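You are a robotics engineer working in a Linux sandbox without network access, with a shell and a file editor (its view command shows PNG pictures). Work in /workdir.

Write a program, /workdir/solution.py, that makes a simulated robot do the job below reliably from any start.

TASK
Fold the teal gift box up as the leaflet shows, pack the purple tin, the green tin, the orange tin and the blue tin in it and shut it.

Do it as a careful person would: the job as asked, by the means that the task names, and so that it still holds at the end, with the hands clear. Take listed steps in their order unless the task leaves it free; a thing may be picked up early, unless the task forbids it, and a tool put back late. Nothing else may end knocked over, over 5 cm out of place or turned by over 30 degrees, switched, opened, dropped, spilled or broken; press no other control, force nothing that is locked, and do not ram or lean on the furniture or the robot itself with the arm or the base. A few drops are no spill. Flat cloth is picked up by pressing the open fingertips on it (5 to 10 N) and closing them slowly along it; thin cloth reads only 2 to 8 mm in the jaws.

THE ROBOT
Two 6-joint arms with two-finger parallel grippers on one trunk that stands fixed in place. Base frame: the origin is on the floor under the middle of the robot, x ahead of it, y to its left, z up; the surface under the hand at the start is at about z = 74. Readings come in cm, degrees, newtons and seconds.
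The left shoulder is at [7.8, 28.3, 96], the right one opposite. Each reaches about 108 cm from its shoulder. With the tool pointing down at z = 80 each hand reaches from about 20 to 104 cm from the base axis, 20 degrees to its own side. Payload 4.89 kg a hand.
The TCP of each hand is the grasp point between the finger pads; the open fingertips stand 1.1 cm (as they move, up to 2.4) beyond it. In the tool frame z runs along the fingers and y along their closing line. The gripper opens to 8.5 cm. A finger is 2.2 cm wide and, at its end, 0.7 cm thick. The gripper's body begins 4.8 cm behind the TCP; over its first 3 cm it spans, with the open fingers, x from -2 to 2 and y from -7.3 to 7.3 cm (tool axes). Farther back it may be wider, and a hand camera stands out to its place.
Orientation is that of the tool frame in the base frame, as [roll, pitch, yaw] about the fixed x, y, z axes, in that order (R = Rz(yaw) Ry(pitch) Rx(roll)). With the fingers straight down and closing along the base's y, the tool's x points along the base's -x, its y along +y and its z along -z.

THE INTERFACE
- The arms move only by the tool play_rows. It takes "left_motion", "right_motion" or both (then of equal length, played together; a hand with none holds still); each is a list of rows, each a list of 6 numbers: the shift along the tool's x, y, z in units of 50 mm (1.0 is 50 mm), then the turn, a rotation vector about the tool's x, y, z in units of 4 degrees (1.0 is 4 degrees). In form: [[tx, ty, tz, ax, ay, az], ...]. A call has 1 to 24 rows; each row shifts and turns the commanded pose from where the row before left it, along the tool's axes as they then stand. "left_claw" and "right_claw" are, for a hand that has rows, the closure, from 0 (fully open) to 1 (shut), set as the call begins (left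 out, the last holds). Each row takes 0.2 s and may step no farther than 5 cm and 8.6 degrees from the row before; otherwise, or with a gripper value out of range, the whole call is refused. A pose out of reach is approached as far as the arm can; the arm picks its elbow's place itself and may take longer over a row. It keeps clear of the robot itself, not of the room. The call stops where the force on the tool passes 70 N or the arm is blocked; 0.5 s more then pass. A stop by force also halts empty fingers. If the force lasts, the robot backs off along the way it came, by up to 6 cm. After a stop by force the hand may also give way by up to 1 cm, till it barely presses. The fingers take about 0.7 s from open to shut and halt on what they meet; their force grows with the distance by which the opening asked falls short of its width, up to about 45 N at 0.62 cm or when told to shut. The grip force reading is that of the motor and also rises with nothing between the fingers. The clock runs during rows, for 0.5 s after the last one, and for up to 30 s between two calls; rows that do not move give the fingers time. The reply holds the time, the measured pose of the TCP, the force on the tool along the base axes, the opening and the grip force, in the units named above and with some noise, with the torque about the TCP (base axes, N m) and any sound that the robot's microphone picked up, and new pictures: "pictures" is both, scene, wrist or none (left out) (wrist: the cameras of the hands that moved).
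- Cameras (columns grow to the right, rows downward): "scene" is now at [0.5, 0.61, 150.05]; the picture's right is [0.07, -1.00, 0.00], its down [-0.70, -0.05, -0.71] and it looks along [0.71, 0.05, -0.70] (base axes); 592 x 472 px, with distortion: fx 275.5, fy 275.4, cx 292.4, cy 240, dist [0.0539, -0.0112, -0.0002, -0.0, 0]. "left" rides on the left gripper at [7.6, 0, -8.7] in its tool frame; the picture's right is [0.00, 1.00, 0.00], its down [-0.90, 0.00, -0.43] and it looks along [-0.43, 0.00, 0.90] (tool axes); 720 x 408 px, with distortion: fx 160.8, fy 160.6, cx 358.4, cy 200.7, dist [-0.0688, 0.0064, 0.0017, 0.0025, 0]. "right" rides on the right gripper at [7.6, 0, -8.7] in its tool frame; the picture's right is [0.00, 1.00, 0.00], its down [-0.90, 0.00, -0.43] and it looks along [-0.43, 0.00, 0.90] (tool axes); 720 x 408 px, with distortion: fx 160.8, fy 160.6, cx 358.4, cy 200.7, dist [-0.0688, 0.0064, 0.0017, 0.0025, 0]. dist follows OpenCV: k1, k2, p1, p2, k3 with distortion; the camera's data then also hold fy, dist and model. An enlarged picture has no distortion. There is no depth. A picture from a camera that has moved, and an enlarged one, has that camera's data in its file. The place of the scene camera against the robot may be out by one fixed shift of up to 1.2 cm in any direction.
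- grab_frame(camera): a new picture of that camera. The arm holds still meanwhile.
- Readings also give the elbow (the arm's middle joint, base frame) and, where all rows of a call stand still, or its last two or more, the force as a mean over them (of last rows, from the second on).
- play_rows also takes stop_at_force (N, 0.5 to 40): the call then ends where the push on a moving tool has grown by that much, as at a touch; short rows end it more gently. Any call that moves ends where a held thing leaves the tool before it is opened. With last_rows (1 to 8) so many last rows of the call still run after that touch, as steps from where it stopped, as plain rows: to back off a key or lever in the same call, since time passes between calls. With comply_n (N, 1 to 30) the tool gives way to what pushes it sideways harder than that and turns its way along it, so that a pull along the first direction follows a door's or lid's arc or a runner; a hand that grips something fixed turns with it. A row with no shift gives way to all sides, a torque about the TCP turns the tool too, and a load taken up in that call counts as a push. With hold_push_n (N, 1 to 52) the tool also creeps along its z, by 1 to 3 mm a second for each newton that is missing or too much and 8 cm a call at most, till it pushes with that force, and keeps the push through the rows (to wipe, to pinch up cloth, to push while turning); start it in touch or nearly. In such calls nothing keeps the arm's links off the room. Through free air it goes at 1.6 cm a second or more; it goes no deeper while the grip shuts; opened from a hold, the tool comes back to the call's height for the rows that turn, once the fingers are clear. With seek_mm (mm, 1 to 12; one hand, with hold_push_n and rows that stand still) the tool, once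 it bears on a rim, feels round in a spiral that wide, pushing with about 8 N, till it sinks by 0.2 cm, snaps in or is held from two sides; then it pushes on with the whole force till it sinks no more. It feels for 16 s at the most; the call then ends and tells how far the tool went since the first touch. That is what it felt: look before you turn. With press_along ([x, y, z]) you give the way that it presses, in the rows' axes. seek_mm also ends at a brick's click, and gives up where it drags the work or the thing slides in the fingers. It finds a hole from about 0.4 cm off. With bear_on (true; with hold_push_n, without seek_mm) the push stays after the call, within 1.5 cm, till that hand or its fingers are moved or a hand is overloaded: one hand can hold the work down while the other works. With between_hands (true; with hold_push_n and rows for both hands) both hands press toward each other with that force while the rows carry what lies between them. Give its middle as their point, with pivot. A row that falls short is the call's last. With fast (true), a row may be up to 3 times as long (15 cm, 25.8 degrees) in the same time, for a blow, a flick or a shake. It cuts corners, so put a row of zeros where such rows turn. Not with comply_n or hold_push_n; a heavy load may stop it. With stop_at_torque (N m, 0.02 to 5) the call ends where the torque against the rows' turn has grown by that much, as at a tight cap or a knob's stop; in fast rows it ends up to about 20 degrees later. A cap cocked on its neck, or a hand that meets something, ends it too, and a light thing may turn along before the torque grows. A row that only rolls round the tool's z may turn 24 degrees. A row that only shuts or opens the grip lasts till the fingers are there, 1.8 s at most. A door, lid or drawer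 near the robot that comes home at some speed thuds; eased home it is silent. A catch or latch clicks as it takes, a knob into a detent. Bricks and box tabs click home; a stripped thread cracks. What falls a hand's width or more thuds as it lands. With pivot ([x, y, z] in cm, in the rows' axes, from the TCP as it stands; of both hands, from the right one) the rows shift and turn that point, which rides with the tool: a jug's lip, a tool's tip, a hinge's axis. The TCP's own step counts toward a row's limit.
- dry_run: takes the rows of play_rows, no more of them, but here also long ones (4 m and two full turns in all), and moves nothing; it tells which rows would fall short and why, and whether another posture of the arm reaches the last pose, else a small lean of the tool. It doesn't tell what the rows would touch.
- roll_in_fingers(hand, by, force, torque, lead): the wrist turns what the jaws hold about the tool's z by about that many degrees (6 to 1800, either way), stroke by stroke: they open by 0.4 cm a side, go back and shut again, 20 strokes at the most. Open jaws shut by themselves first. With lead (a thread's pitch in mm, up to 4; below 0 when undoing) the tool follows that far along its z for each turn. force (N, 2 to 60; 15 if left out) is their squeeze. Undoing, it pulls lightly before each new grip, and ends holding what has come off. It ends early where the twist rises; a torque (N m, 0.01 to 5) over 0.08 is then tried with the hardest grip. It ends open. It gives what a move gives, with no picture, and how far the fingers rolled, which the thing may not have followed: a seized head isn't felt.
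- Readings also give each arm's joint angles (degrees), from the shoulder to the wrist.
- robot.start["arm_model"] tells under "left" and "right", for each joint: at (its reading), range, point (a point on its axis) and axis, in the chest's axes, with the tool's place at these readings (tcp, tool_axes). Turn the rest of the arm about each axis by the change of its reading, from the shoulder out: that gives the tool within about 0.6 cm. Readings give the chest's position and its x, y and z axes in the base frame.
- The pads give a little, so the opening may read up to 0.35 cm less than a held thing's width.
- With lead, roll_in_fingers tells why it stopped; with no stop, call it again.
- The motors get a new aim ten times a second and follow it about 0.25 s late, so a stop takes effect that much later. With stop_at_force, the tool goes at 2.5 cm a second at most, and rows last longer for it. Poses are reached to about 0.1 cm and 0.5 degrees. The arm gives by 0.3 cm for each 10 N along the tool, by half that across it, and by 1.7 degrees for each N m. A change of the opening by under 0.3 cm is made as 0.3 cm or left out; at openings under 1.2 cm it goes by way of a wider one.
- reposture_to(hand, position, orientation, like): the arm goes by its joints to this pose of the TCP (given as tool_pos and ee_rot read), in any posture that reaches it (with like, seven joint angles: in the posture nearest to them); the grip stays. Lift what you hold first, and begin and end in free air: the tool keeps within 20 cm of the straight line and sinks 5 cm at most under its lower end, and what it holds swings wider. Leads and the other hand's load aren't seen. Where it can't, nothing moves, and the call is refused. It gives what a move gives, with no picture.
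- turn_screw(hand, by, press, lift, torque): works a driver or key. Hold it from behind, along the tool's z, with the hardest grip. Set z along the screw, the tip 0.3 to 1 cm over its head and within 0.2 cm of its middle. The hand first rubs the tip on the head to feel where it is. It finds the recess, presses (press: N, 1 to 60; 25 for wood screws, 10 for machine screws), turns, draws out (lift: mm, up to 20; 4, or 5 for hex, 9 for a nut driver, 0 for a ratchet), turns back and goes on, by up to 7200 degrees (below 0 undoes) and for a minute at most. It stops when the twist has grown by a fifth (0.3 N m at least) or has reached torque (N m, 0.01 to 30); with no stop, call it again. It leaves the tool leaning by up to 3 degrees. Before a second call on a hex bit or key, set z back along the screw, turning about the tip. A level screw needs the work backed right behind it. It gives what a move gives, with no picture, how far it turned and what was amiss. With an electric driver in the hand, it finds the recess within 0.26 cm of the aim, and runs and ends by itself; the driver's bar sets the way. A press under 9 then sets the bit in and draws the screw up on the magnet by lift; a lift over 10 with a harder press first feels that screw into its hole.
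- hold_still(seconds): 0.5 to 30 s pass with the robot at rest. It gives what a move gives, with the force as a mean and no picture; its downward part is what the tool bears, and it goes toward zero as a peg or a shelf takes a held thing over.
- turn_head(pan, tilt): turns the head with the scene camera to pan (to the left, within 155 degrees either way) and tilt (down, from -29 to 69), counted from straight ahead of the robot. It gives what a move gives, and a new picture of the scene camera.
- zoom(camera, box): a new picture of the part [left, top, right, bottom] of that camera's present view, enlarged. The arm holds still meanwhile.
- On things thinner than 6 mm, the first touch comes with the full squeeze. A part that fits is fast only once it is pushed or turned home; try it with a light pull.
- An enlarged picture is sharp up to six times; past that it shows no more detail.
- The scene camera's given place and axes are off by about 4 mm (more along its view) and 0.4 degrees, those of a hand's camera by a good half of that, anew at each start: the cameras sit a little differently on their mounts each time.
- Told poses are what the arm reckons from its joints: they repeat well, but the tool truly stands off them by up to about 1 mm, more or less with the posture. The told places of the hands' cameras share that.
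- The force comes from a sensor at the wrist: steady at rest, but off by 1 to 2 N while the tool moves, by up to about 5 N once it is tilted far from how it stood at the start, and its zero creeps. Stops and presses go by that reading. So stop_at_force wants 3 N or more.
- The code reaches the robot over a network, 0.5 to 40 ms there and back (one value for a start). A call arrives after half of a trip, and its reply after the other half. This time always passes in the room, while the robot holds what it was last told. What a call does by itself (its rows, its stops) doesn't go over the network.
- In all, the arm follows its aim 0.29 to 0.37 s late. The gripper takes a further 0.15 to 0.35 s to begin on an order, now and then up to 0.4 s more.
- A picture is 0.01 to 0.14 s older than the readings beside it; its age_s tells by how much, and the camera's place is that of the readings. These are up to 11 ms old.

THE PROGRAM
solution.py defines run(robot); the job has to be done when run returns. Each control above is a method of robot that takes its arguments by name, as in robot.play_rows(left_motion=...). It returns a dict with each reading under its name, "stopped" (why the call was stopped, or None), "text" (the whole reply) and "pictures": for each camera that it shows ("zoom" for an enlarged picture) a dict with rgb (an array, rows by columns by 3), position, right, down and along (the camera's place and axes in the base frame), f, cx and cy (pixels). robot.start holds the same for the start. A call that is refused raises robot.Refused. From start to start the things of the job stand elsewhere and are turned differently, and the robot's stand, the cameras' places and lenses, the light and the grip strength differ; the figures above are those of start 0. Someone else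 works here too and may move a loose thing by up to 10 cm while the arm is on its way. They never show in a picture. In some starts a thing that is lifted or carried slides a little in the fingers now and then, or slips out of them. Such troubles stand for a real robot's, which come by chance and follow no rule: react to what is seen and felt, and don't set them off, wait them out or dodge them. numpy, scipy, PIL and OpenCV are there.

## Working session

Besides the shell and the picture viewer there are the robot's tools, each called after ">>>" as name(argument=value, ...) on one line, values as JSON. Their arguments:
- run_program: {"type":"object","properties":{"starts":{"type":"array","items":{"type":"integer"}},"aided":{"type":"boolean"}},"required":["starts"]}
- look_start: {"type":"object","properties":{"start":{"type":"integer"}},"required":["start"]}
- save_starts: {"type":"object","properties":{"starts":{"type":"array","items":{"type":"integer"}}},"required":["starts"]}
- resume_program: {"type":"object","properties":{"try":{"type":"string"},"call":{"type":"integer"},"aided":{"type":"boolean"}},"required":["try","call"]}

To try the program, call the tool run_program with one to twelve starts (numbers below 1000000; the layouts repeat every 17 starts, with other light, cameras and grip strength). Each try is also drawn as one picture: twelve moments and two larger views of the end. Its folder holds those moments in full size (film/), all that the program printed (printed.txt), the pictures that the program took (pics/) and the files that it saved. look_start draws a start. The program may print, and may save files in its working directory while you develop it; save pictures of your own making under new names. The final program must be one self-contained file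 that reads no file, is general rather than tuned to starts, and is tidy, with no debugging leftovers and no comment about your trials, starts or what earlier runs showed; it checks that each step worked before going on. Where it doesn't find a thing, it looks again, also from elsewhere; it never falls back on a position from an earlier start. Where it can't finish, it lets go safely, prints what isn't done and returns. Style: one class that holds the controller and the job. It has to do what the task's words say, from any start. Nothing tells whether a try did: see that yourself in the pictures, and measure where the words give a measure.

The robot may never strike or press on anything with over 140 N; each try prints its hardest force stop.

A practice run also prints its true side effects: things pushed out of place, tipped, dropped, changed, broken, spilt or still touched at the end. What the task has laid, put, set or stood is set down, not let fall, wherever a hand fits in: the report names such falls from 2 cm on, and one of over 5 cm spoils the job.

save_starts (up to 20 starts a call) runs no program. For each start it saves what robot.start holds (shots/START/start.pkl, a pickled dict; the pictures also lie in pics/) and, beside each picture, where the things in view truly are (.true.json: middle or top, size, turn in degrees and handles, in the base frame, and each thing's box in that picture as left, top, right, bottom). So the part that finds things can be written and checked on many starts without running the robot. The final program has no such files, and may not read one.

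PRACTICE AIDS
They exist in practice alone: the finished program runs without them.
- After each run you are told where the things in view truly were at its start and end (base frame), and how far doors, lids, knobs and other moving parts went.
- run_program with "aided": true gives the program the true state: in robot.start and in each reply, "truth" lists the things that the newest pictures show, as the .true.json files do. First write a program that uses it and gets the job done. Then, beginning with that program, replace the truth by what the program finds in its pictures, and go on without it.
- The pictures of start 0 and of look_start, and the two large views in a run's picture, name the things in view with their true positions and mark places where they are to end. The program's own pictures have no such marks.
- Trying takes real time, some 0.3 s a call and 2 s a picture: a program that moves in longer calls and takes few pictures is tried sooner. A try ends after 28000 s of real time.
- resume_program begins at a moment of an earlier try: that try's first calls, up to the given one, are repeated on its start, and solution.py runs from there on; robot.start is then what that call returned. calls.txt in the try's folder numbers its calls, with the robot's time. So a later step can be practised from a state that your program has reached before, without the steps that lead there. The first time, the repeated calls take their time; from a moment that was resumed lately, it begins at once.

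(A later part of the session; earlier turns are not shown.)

>>> resume_program(try="138_start357", call=270, aided=true)

```text
start 357: the program ran to its end; ended at 570 s after 2 calls; force stops 0; side effects: none; picture: runs/141_start357/film.png
truly, at the start (base frame, cm): teal gift box middle [76.9, 8.8, 74.1], turned 9.0 degrees; purple tin middle [80.6, -19.3, 75.1], turned -122.0 degrees; teal gift box inside top [76.9, 9.0, 74.3], turned 9.0 degrees; green tin middle [62.9, 47.6, 75.1], turned 110.0 degrees; orange tin middle [84.1, -33.5, 75.1], turned 47.0 degrees; blue tin middle [95.4, 26.5, 75.1], turned 107.0 degrees; teal gift box lid middle [73.5, 29.7, 74.1], turned to 0.0 degrees (shut 90.0, open 0.0); teal gift box lid flap middle [71.9, 39.4, 74.1], turned to 0.0 degrees (shut 90.0, open 0.0); teal gift box left lid wing middle [64.2, 28.5, 74.1], turned to 0.0 degrees (shut 90.0, open 0.0); teal gift box right lid wing middle [82.7, 31.5, 74.1], turned to 0.0 degrees (shut 90.0, open 0.0); teal gift box back wall middle [75.1, 19.5, 74.1], turned to -0.0 degrees (shut 90.0, open 0.0); teal gift box left back ear middle [65.0, 17.8, 74.1], turned to 0.0 degrees (shut 90.0, open 0.0); teal gift box right back ear middle [85.3, 21.1, 74.1], turned to 0.0 degrees (shut 90.0, open 0.0); teal gift box left front ear middle [68.5, -3.7, 74.1], turned to -0.0 degrees (shut 90.0, open 0.0); teal gift box inner wall middle [79.4, -6.7, 74.1], turned to 0.0 degrees (shut 90.0, open 0.0); teal gift box wall top middle [79.0, -4.3, 74.1], turned to 0.0 degrees (shut 90.0, open 0.0)
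truly, at the end (base frame, cm): teal gift box middle [71.6, -7.1, 74.1], turned 1.0 degrees; purple tin middle [76.1, -27.8, 75.1], turned 180.0 degrees; teal gift box inside top [71.6, -6.9, 74.3], turned 1.0 degrees; green tin middle [62.9, 47.6, 75.1], turned 110.0 degrees; orange tin middle [84.1, -33.5, 75.1], turned 47.0 degrees; blue tin middle [95.4, 26.5, 75.1], turned 107.0 degrees; teal gift box wall top middle [71.8, -15.4, 78.4], turned to 91.1 degrees (shut 90.0, open 0.0); teal gift box front wall middle [71.8, -15.8, 76.3], turned to 89.3 degrees (shut 90.0, open 0.0); teal gift box right front ear middle [77.3, -15.3, 76.3], turned to 89.5 degrees (shut 90.0, open 0.0); teal gift box inner wall middle [71.8, -15.1, 76.3], turned to 88.0 degrees (shut 90.0, open 0.0); teal gift box left front ear middle [66.4, -15.5, 76.3], turned to 89.5 degrees (shut 90.0, open 0.0); teal gift box right side middle [79.8, -6.9, 76.3], turned to 89.3 degrees (shut 90.0, open 0.0); teal gift box left side middle [63.5, -7.3, 76.3], turned to 89.3 degrees (shut 90.0, open 0.0); teal gift box right back ear middle [77.2, 1.6, 76.3], turned to 84.1 degrees (shut 90.0, open 0.0); teal gift box left back ear middle [65.7, 1.3, 76.3], turned to 85.0 degrees (shut 90.0, open 0.0); teal gift box back wall middle [71.4, 3.4, 75.3], turned to 33.5 degrees (shut 90.0, open 0.0)
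truly, parts that move: teal gift box lid turns from 90 (shut) to 0 (open) degrees: 0 at the start, -0.8 to 6.8 on the way, -0.3 at the end; teal gift box lid flap turns from 90 (shut) to 0 (open) degrees: 0 at the start, 0 to 95.9 on the way, 48.3 at the end; teal gift box left lid wing turns from 90 (shut) to 0 (open) degrees: 0 at the start, 0 to 159 on the way, 93.6 at the end; teal gift box right lid wing turns from 90 (shut) to 0 (open) degrees: 0 at the start, 0 to 161.6 on the way, 96.1 at the end; teal gift box back wall turns from 90 (shut) to 0 (open) degrees: -0 at the start, -0.3 to 33.5 on the way, 33.5 at the end; teal gift box left back ear turns from 90 (shut) to 0 (open) degrees: 0 at the start, -17.6 to 148.3 on the way, 85 at the end; teal gift box right back ear turns from 90 (shut) to 0 (open) degrees: 0 at the start, -21.7 to 146.8 on the way, 84.1 at the end; teal gift box left front ear turns from 90 (shut) to 0 (open) degrees: -0 at the start, -17.6 to 162.5 on the way, 89.5 at the end
stopped: stopped in row 8 (right hand): the held thing left the tool; the commanded pose is now the measured one
left [41.88, 57.86, 104.18] width 3.41
right [74.46, -21.35, 83.48] width 4.11
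[('purple tin', [76.1, -27.8, 75.1]), ('green tin', [62.9, 47.6, 75.1]), ('orange tin', [84.1, -33.5, 75.1]), ('blue tin', [95.4, 26.5, 75.1])]
```

>>> resume_program(try="138_start357", call=302, aided=true)

```text
start 357: the program ran to its end; ended at 627 s after 2 calls; force stops 0; side effects: wj tin green is still touched; wj tin purple was dropped, not set down; picture: runs/142_start357/film.png
truly, at the start (base frame, cm): teal gift box middle [76.9, 8.8, 74.1], turned 9.0 degrees; purple tin middle [80.6, -19.3, 75.1], turned -122.0 degrees; teal gift box inside top [76.9, 9.0, 74.3], turned 9.0 degrees; green tin middle [62.9, 47.6, 75.1], turned 110.0 degrees; orange tin middle [84.1, -33.5, 75.1], turned 47.0 degrees; blue tin middle [95.4, 26.5, 75.1], turned 107.0 degrees; teal gift box lid middle [73.5, 29.7, 74.1], turned to 0.0 degrees (shut 90.0, open 0.0); teal gift box lid flap middle [71.9, 39.4, 74.1], turned to 0.0 degrees (shut 90.0, open 0.0); teal gift box left lid wing middle [64.2, 28.5, 74.1], turned to 0.0 degrees (shut 90.0, open 0.0); teal gift box right lid wing middle [82.7, 31.5, 74.1], turned to 0.0 degrees (shut 90.0, open 0.0); teal gift box back wall middle [75.1, 19.5, 74.1], turned to -0.0 degrees (shut 90.0, open 0.0); teal gift box left back ear middle [65.0, 17.8, 74.1], turned to 0.0 degrees (shut 90.0, open 0.0); teal gift box right back ear middle [85.3, 21.1, 74.1], turned to 0.0 degrees (shut 90.0, open 0.0); teal gift box left front ear middle [68.5, -3.7, 74.1], turned to -0.0 degrees (shut 90.0, open 0.0); teal gift box inner wall middle [79.4, -6.7, 74.1], turned to 0.0 degrees (shut 90.0, open 0.0); teal gift box wall top middle [79.0, -4.3, 74.1], turned to 0.0 degrees (shut 90.0, open 0.0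)
truly, at the end (base frame, cm): teal gift box middle [71.9, -7.4, 74.1], turned 4.0 degrees; purple tin middle [4.4, -20.0, 5.7], turned -14.0 degrees; teal gift box inside top [71.9, -7.3, 74.3], turned 4.0 degrees; green tin middle [73.0, 9.5, 87.2], turned 149.0 degrees; orange tin middle [84.1, -33.5, 75.1], turned 47.0 degrees; blue tin middle [95.4, 26.5, 75.1], turned 107.0 degrees; teal gift box lid middle [70.5, 12.0, 80.4], turned to -0.9 degrees (shut 90.0, open 0.0); teal gift box right lid wing middle [78.1, 12.0, 81.9], turned to 96.1 degrees (shut 90.0, open 0.0); teal gift box lid flap middle [70.0, 19.4, 86.1], turned to 48.3 degrees (shut 90.0, open 0.0); teal gift box left lid wing middle [63.0, 10.9, 81.9], turned to 93.6 degrees (shut 90.0, open 0.0); teal gift box back wall middle [71.2, 3.1, 75.3], turned to 30.5 degrees (shut 90.0, open 0.0); teal gift box right back ear middle [77.0, 1.5, 76.3], turned to 83.7 degrees (shut 90.0, open 0.0); teal gift box left back ear middle [65.6, 0.7, 76.3], turned to 84.8 degrees (shut 90.0, open 0.0); teal gift box right side middle [80.1, -6.8, 76.3], turned to 89.6 degrees (shut 90.0, open 0.0); teal gift box left side middle [63.8, -8.0, 76.3], turned to 89.2 degrees (shut 90.0, open 0.0); teal gift box wall top middle [72.5, -15.8, 78.4], turned to 91.0 degrees (shut 90.0, open 0.0)
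truly, parts that move: teal gift box lid turns from 90 (shut) to 0 (open) degrees: 0 at the start, -1.2 to 0 on the way, -0.9 at the end; teal gift box lid flap turns from 90 (shut) to 0 (open) degrees: 0 at the start, 0 to 48.3 on the way, 48.3 at the end; teal gift box left lid wing turns from 90 (shut) to 0 (open) degrees: 0 at the start, 0 to 93.6 on the way, 93.6 at the end; teal gift box right lid wing turns from 90 (shut) to 0 (open) degrees: 0 at the start, 0 to 96.1 on the way, 96.1 at the end; teal gift box back wall turns from 90 (shut) to 0 (open) degrees: -0 at the start, -0 to 33.5 on the way, 30.5 at the end; teal gift box left back ear turns from 90 (shut) to 0 (open) degrees: 0 at the start, 0 to 85 on the way, 84.8 at the end; teal gift box right back ear turns from 90 (shut) to 0 (open) degrees: 0 at the start, 0 to 84.1 on the way, 83.7 at the end; teal gift box left front ear turns from 90 (shut) to 0 (open) degrees: -0 at the start, -0 to -0 on the way, -0 at the end
stopped: None
left [72.61, 9.11, 88.87] width 4.55
right [29.37, -29.0, 103.49] width 5.59
[('purple tin', [4.4, -20.0, 5.7]), ('green tin', [73.0, 9.5, 87.2]), ('orange tin', [84.1, -33.5, 75.1]), ('blue tin', [95.4, 26.5, 75.1])]
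```

>>> resume_program(try="137_start342", call=341, aided=true)

```text
start 342: the program ran to its end; ended at 713 s after 2 calls; force stops 0; side effects: wj tin blue is still touched; picture: runs/143_start342/film.png
truly, at the start (base frame, cm): teal gift box middle [74.0, -7.3, 74.1], turned -22.0 degrees; purple tin middle [88.2, -24.9, 75.1], turned -138.0 degrees; teal gift box inside top [74.0, -7.1, 74.3], turned -22.0 degrees; green tin middle [65.0, 29.0, 75.1], turned 8.0 degrees; orange tin middle [77.4, -37.9, 75.1], turned -88.0 degrees; blue tin middle [74.0, 30.8, 75.1], turned 146.0 degrees; teal gift box left lid wing middle [73.4, 16.1, 74.1], turned to 0.0 degrees (shut 90.0, open 0.0); teal gift box left back ear middle [68.5, 6.6, 74.1], turned to 0.0 degrees (shut 90.0, open 0.0); teal gift box lid middle [81.9, 12.3, 74.1], turned to 0.0 degrees (shut 90.0, open 0.0); teal gift box lid flap middle [85.6, 21.4, 74.1], turned to 0.0 degrees (shut 90.0, open 0.0); teal gift box back wall middle [78.0, 2.8, 74.1], turned to -0.0 degrees (shut 90.0, open 0.0); teal gift box left side middle [64.4, -3.4, 74.1], turned to 0.0 degrees (shut 90.0, open 0.0); teal gift box left front ear middle [60.3, -13.6, 74.1], turned to -0.0 degrees (shut 90.0, open 0.0); teal gift box right lid wing middle [90.7, 9.0, 74.1], turned to 0.0 degrees (shut 90.0, open 0.0); teal gift box inner wall middle [68.0, -21.9, 74.1], turned to 0.0 degrees (shut 90.0, open 0.0); teal gift box right back ear middle [87.5, -1.2, 74.1], turned to 0.0 degrees (shut 90.0, open 0.0)
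truly, at the end (base frame, cm): teal gift box middle [71.5, -7.2, 74.1], turned -3.0 degrees; purple tin middle [74.2, -10.2, 75.4], turned 166.0 degrees; teal gift box inside top [71.5, -7.0, 74.3], turned -3.0 degrees; green tin middle [74.7, -4.1, 75.4], turned 61.0 degrees; orange tin middle [67.9, -10.3, 75.4], turned -50.0 degrees; blue tin middle [84.3, 31.4, 75.1], turned 161.0 degrees; teal gift box lid flap middle [72.8, 18.2, 88.1], turned to 48.4 degrees (shut 90.0, open 0.0); teal gift box right lid wing middle [79.9, 10.4, 83.0], turned to 95.7 degrees (shut 90.0, open 0.0); teal gift box lid middle [72.4, 11.5, 81.5], turned to -0.3 degrees (shut 90.0, open 0.0); teal gift box left lid wing middle [64.8, 11.1, 83.0], turned to 93.1 degrees (shut 90.0, open 0.0); teal gift box back wall middle [72.0, 3.2, 75.4], turned to 36.5 degrees (shut 90.0, open 0.0); teal gift box right back ear middle [77.6, 0.9, 76.3], turned to 87.1 degrees (shut 90.0, open 0.0); vane middle [89.8, 65.2, 76.8], turned 0.0 degrees; teal gift box left back ear middle [66.2, 1.6, 76.3], turned to 85.6 degrees (shut 90.0, open 0.0); leaflet middle [108.6, 2.5, 87.3], turned -92.0 degrees; vane middle [89.8, 70.0, 76.8], turned 0.0 degrees
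truly, parts that move: teal gift box left lid wing turns from 90 (shut) to 0 (open) degrees: 0 at the start, 0 to 158.5 on the way, 93.1 at the end; teal gift box left back ear turns from 90 (shut) to 0 (open) degrees: 0 at the start, -13.5 to 149.3 on the way, 85.6 at the end; teal gift box lid turns from 90 (shut) to 0 (open) degrees: 0 at the start, -0.5 to 4.6 on the way, -0.3 at the end; teal gift box lid flap turns from 90 (shut) to 0 (open) degrees: 0 at the start, 0 to 95.6 on the way, 48.4 at the end; teal gift box back wall turns from 90 (shut) to 0 (open) degrees: -0 at the start, -0.3 to 36.5 on the way, 36.5 at the end; teal gift box left side turns from 90 (shut) to 0 (open) degrees: 0 at the start, 0 to 140.8 on the way, 89.1 at the end; teal gift box left front ear turns from 90 (shut) to 0 (open) degrees: -0 at the start, -13.5 to 160.2 on the way, 89.5 at the end; teal gift box right lid wing turns from 90 (shut) to 0 (open) degrees: 0 at the start, 0 to 160.9 on the way, 95.7 at the end
stopped: None
left [83.77, 31.4, 78.37] width 4.4
right [42.07, -58.02, 104.05] width 5.56
[('purple tin', [74.2, -10.2, 75.4]), ('green tin', [74.7, -4.1, 75.4]), ('orange tin', [67.9, -10.3, 75.4]), ('blue tin', [84.3, 31.4, 75.1])]
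```

>>> resume_program(try="137_start351", call=251, aided=true)

```text
start 351: the program ran to its end; ended at 542 s after 2 calls; force stops 0; side effects: wj tin purple is still touched; picture: runs/144_start351/film.png
truly, at the start (base frame, cm): teal gift box middle [78.5, -9.0, 74.1], turned 14.0 degrees; purple tin middle [81.8, -32.9, 75.1], turned 172.0 degrees; teal gift box inside top [78.4, -8.9, 74.3], turned 14.0 degrees; green tin middle [71.9, 29.6, 75.1], turned 26.0 degrees; orange tin middle [73.7, -35.8, 75.1], turned 120.0 degrees; blue tin middle [88.8, 32.5, 75.1], turned 161.0 degrees; teal gift box lid flap middle [70.7, 21.0, 74.1], turned to 0.0 degrees (shut 90.0, open 0.0); teal gift box left lid wing middle [64.1, 9.4, 74.1], turned to 0.0 degrees (shut 90.0, open 0.0); teal gift box lid middle [73.2, 11.4, 74.1], turned to 0.0 degrees (shut 90.0, open 0.0); teal gift box left back ear middle [65.8, -1.2, 74.1], turned to 0.0 degrees (shut 90.0, open 0.0); teal gift box right lid wing middle [82.2, 14.1, 74.1], turned to 0.0 degrees (shut 90.0, open 0.0); teal gift box back wall middle [75.8, 1.5, 74.1], turned to -0.0 degrees (shut 90.0, open 0.0); teal gift box left front ear middle [71.2, -22.3, 74.1], turned to -0.0 degrees (shut 90.0, open 0.0); teal gift box left side middle [68.5, -11.6, 74.1], turned to 0.0 degrees (shut 90.0, open 0.0); teal gift box right back ear middle [85.7, 4.0, 74.1], turned to 0.0 degrees (shut 90.0, open 0.0); teal gift box front wall middle [81.2, -19.5, 74.1], turned to -0.0 degrees (shut 90.0, open 0.0)
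truly, at the end (base frame, cm): teal gift box middle [76.2, -7.0, 74.1], turned 1.0 degrees; purple tin middle [82.4, -38.4, 75.1], turned 169.0 degrees; teal gift box inside top [76.2, -6.9, 74.3], turned 1.0 degrees; green tin middle [71.2, 35.0, 75.1], turned 46.0 degrees; orange tin middle [73.7, -35.8, 75.1], turned 120.0 degrees; blue tin middle [88.8, 32.5, 75.1], turned 161.0 degrees; teal gift box right front ear middle [81.8, -15.3, 76.3], turned to 89.5 degrees (shut 90.0, open 0.0); teal gift box front wall middle [76.4, -15.7, 76.3], turned to 89.3 degrees (shut 90.0, open 0.0); teal gift box wall top middle [76.4, -15.4, 78.5], turned to 90.1 degrees (shut 90.0, open 0.0); teal gift box inner wall middle [76.3, -15.0, 76.3], turned to 88.9 degrees (shut 90.0, open 0.0); teal gift box left front ear middle [70.9, -15.5, 76.3], turned to 89.5 degrees (shut 90.0, open 0.0); teal gift box right side middle [84.4, -6.9, 76.3], turned to 89.2 degrees (shut 90.0, open 0.0); teal gift box left side middle [68.0, -7.2, 76.3], turned to 89.2 degrees (shut 90.0, open 0.0); teal gift box right back ear middle [81.8, 1.6, 76.3], turned to 85.1 degrees (shut 90.0, open 0.0); teal gift box left back ear middle [70.3, 1.3, 76.3], turned to 87.2 degrees (shut 90.0, open 0.0); teal gift box back wall middle [76.0, 3.4, 75.4], turned to 35.0 degrees (shut 90.0, open 0.0)
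truly, parts that move: teal gift box lid flap turns from 90 (shut) to 0 (open) degrees: 0 at the start, 0 to 96.3 on the way, 48.7 at the end; teal gift box left lid wing turns from 90 (shut) to 0 (open) degrees: 0 at the start, 0 to 159.5 on the way, 93.5 at the end; teal gift box lid turns from 90 (shut) to 0 (open) degrees: 0 at the start, -0.6 to 3 on the way, -0.2 at the end; teal gift box left back ear turns from 90 (shut) to 0 (open) degrees: 0 at the start, -13.7 to 150.3 on the way, 87.2 at the end; teal gift box right lid wing turns from 90 (shut) to 0 (open) degrees: 0 at the start, 0 to 162.8 on the way, 96.8 at the end; teal gift box back wall turns from 90 (shut) to 0 (open) degrees: -0 at the start, -0.3 to 35 on the way, 35 at the end; teal gift box left front ear turns from 90 (shut) to 0 (open) degrees: -0 at the start, -13.7 to 160.4 on the way, 89.5 at the end; teal gift box left side turns from 90 (shut) to 0 (open) degrees: 0 at the start, 0 to 140.9 on the way, 89.2 at the end
stopped: stopped in row 2 (right hand): the force on the tool changed by as much as was asked; the commanded pose now lies on the row's line, as far along as the tool got
left [42.01, 57.97, 104.34] width 3.41
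right [81.37, -33.09, 77.93] width 7.01
[('purple tin', [82.4, -38.4, 75.1]), ('green tin', [71.2, 35.0, 75.1]), ('orange tin', [73.7, -35.8, 75.1]), ('blue tin', [88.8, 32.5, 75.1])]
```

>>> resume_program(try="138_start359", call=317, aided=true)

```text
start 359: the program ran to its end; ended at 675 s after 2 calls; force stops 0; side effects: none; picture: runs/145_start359/film.png
truly, at the start (base frame, cm): teal gift box middle [74.0, -7.2, 74.1], turned -22.0 degrees; purple tin middle [88.2, -24.9, 75.1], turned -138.0 degrees; teal gift box inside top [74.0, -7.1, 74.3], turned -22.0 degrees; green tin middle [65.0, 29.0, 75.1], turned 8.0 degrees; orange tin middle [77.4, -37.8, 75.1], turned -88.0 degrees; blue tin middle [74.0, 30.8, 75.1], turned 146.0 degrees; teal gift box inner wall middle [68.0, -21.9, 74.1], turned to 0.0 degrees (shut 90.0, open 0.0); teal gift box wall top middle [69.0, -19.6, 74.1], turned to 0.0 degrees (shut 90.0, open 0.0); teal gift box front wall middle [69.9, -17.3, 74.1], turned to -0.0 degrees (shut 90.0, open 0.0); teal gift box left front ear middle [60.3, -13.6, 74.1], turned to -0.0 degrees (shut 90.0, open 0.0); teal gift box right front ear middle [79.4, -21.3, 74.1], turned to -0.0 degrees (shut 90.0, open 0.0); teal gift box left lid wing middle [73.4, 16.1, 74.1], turned to 0.0 degrees (shut 90.0, open 0.0); teal gift box left back ear middle [68.5, 6.6, 74.1], turned to 0.0 degrees (shut 90.0, open 0.0); teal gift box left side middle [64.4, -3.4, 74.1], turned to 0.0 degrees (shut 90.0, open 0.0); teal gift box right side middle [83.5, -11.1, 74.1], turned to 0.0 degrees (shut 90.0, open 0.0); teal gift box lid middle [81.9, 12.3, 74.1], turned to 0.0 degrees (shut 90.0, open 0.0)
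truly, at the end (base frame, cm): teal gift box middle [71.9, -7.0, 74.1], turned -1.0 degrees; purple tin middle [74.9, -10.3, 75.4], turned 164.0 degrees; teal gift box inside top [71.9, -6.8, 74.3], turned -1.0 degrees; green tin middle [75.5, -3.6, 75.4], turned 64.0 degrees; orange tin middle [68.6, -9.9, 75.4], turned -48.0 degrees; blue tin middle [78.1, 24.1, 75.1], turned 162.0 degrees; teal gift box lid flap middle [72.5, 18.7, 87.6], turned to 49.6 degrees (shut 90.0, open 0.0); teal gift box right lid wing middle [79.8, 11.0, 82.8], turned to 96.5 degrees (shut 90.0, open 0.0); teal gift box lid middle [72.3, 11.9, 81.3], turned to -0.3 degrees (shut 90.0, open 0.0); teal gift box left lid wing middle [64.7, 11.4, 82.8], turned to 94.4 degrees (shut 90.0, open 0.0); teal gift box back wall middle [72.1, 3.4, 75.4], turned to 35.1 degrees (shut 90.0, open 0.0); teal gift box right back ear middle [77.8, 1.4, 76.3], turned to 85.8 degrees (shut 90.0, open 0.0); vane middle [89.8, 65.2, 76.8], turned 0.0 degrees; teal gift box left back ear middle [66.3, 1.6, 76.3], turned to 86.7 degrees (shut 90.0, open 0.0); leaflet middle [108.6, 2.6, 87.3], turned -92.0 degrees; teal gift box right side middle [80.1, -7.2, 76.3], turned to 89.2 degrees (shut 90.0, open 0.0)
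truly, parts that move: teal gift box inner wall turns from 90 (shut) to 0 (open) degrees: 0 at the start, 0 to 108.1 on the way, 88.8 at the end; teal gift box wall top turns from 90 (shut) to 0 (open) degrees: 0 at the start, 0 to 97.7 on the way, 90.2 at the end; teal gift box front wall turns from 90 (shut) to 0 (open) degrees: -0 at the start, -0.2 to 93.8 on the way, 89.3 at the end; teal gift box left front ear turns from 90 (shut) to 0 (open) degrees: -0 at the start, -20 to 161.8 on the way, 89.5 at the end; teal gift box right front ear turns from 90 (shut) to 0 (open) degrees: -0 at the start, -13.4 to 159.8 on the way, 89.5 at the end; teal gift box left lid wing turns from 90 (shut) to 0 (open) degrees: 0 at the start, 0 to 160.4 on the way, 94.4 at the end; teal gift box left back ear turns from 90 (shut) to 0 (open) degrees: 0 at the start, -19.9 to 150.9 on the way, 86.7 at the end; teal gift box left side turns from 90 (shut) to 0 (open) degrees: 0 at the start, 0 to 143.1 on the way, 89.2 at the end
stopped: None
left [83.61, 31.46, 76.81] width 4.07
right [41.99, -57.97, 104.07] width 5.59
[('purple tin', [74.9, -10.3, 75.4]), ('green tin', [75.5, -3.6, 75.4]), ('orange tin', [68.6, -9.9, 75.4]), ('blue tin', [78.1, 24.1, 75.1])]
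```

```bash
cd /workdir; cp dev/old/final_v4.py solution.py; cmp solution.py runs/138_start361/solution.py && echo restored
```

```text
restored
```

```bash
cd /workdir
ls pics | head -50; grep -l "" runs/00*/printed.txt | head -3
```

```text
a.png
all_scene.png
b.png
data.png
leaflet.png
m.png
rect.png
t.png
tops.png
runs/002_start0/printed.txt
runs/004_start4/printed.txt
runs/005_start3/printed.txt
```

View /workdir/pics/leaflet.png

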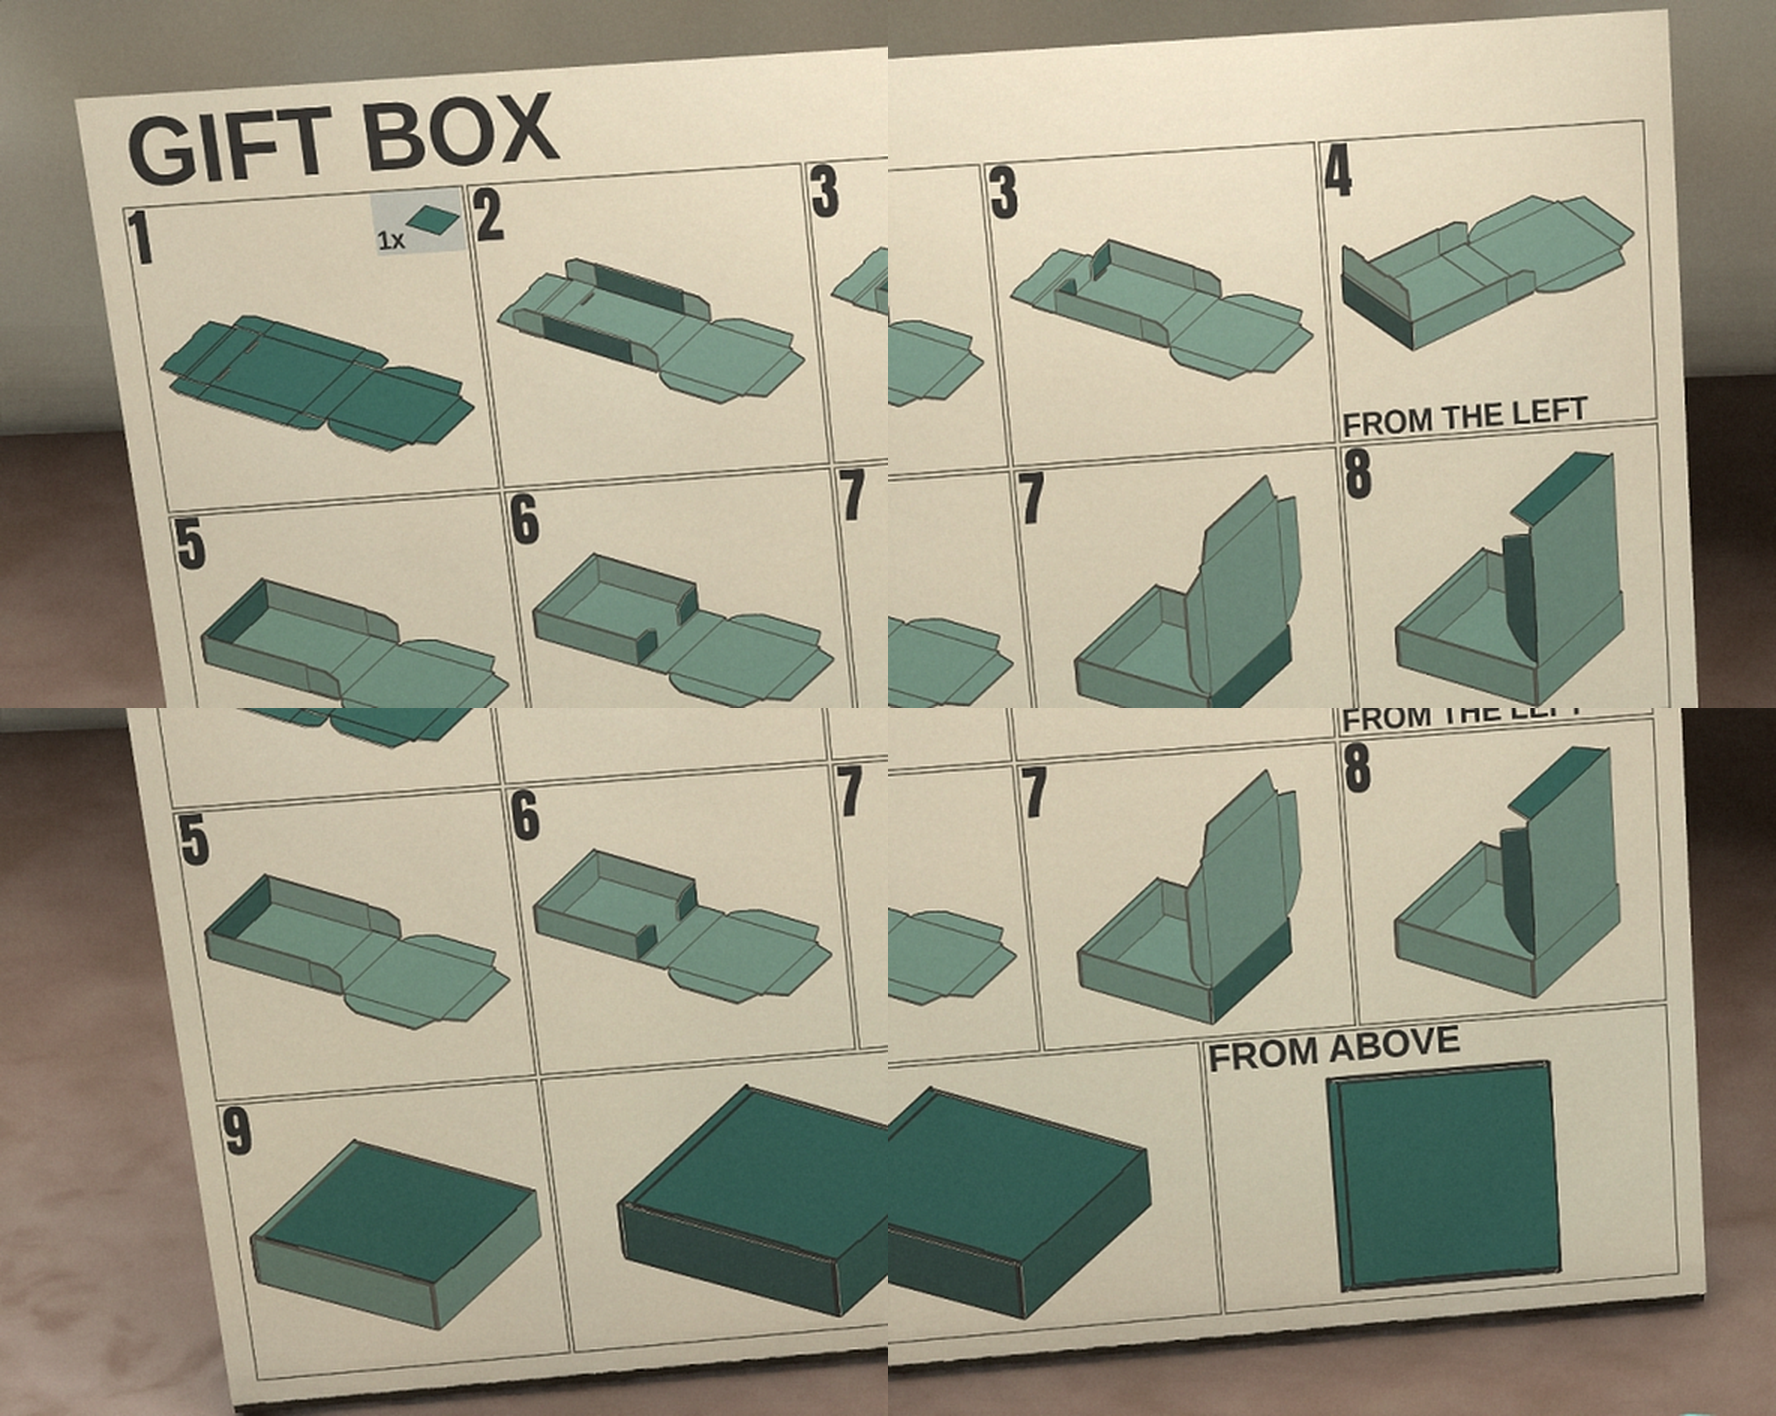

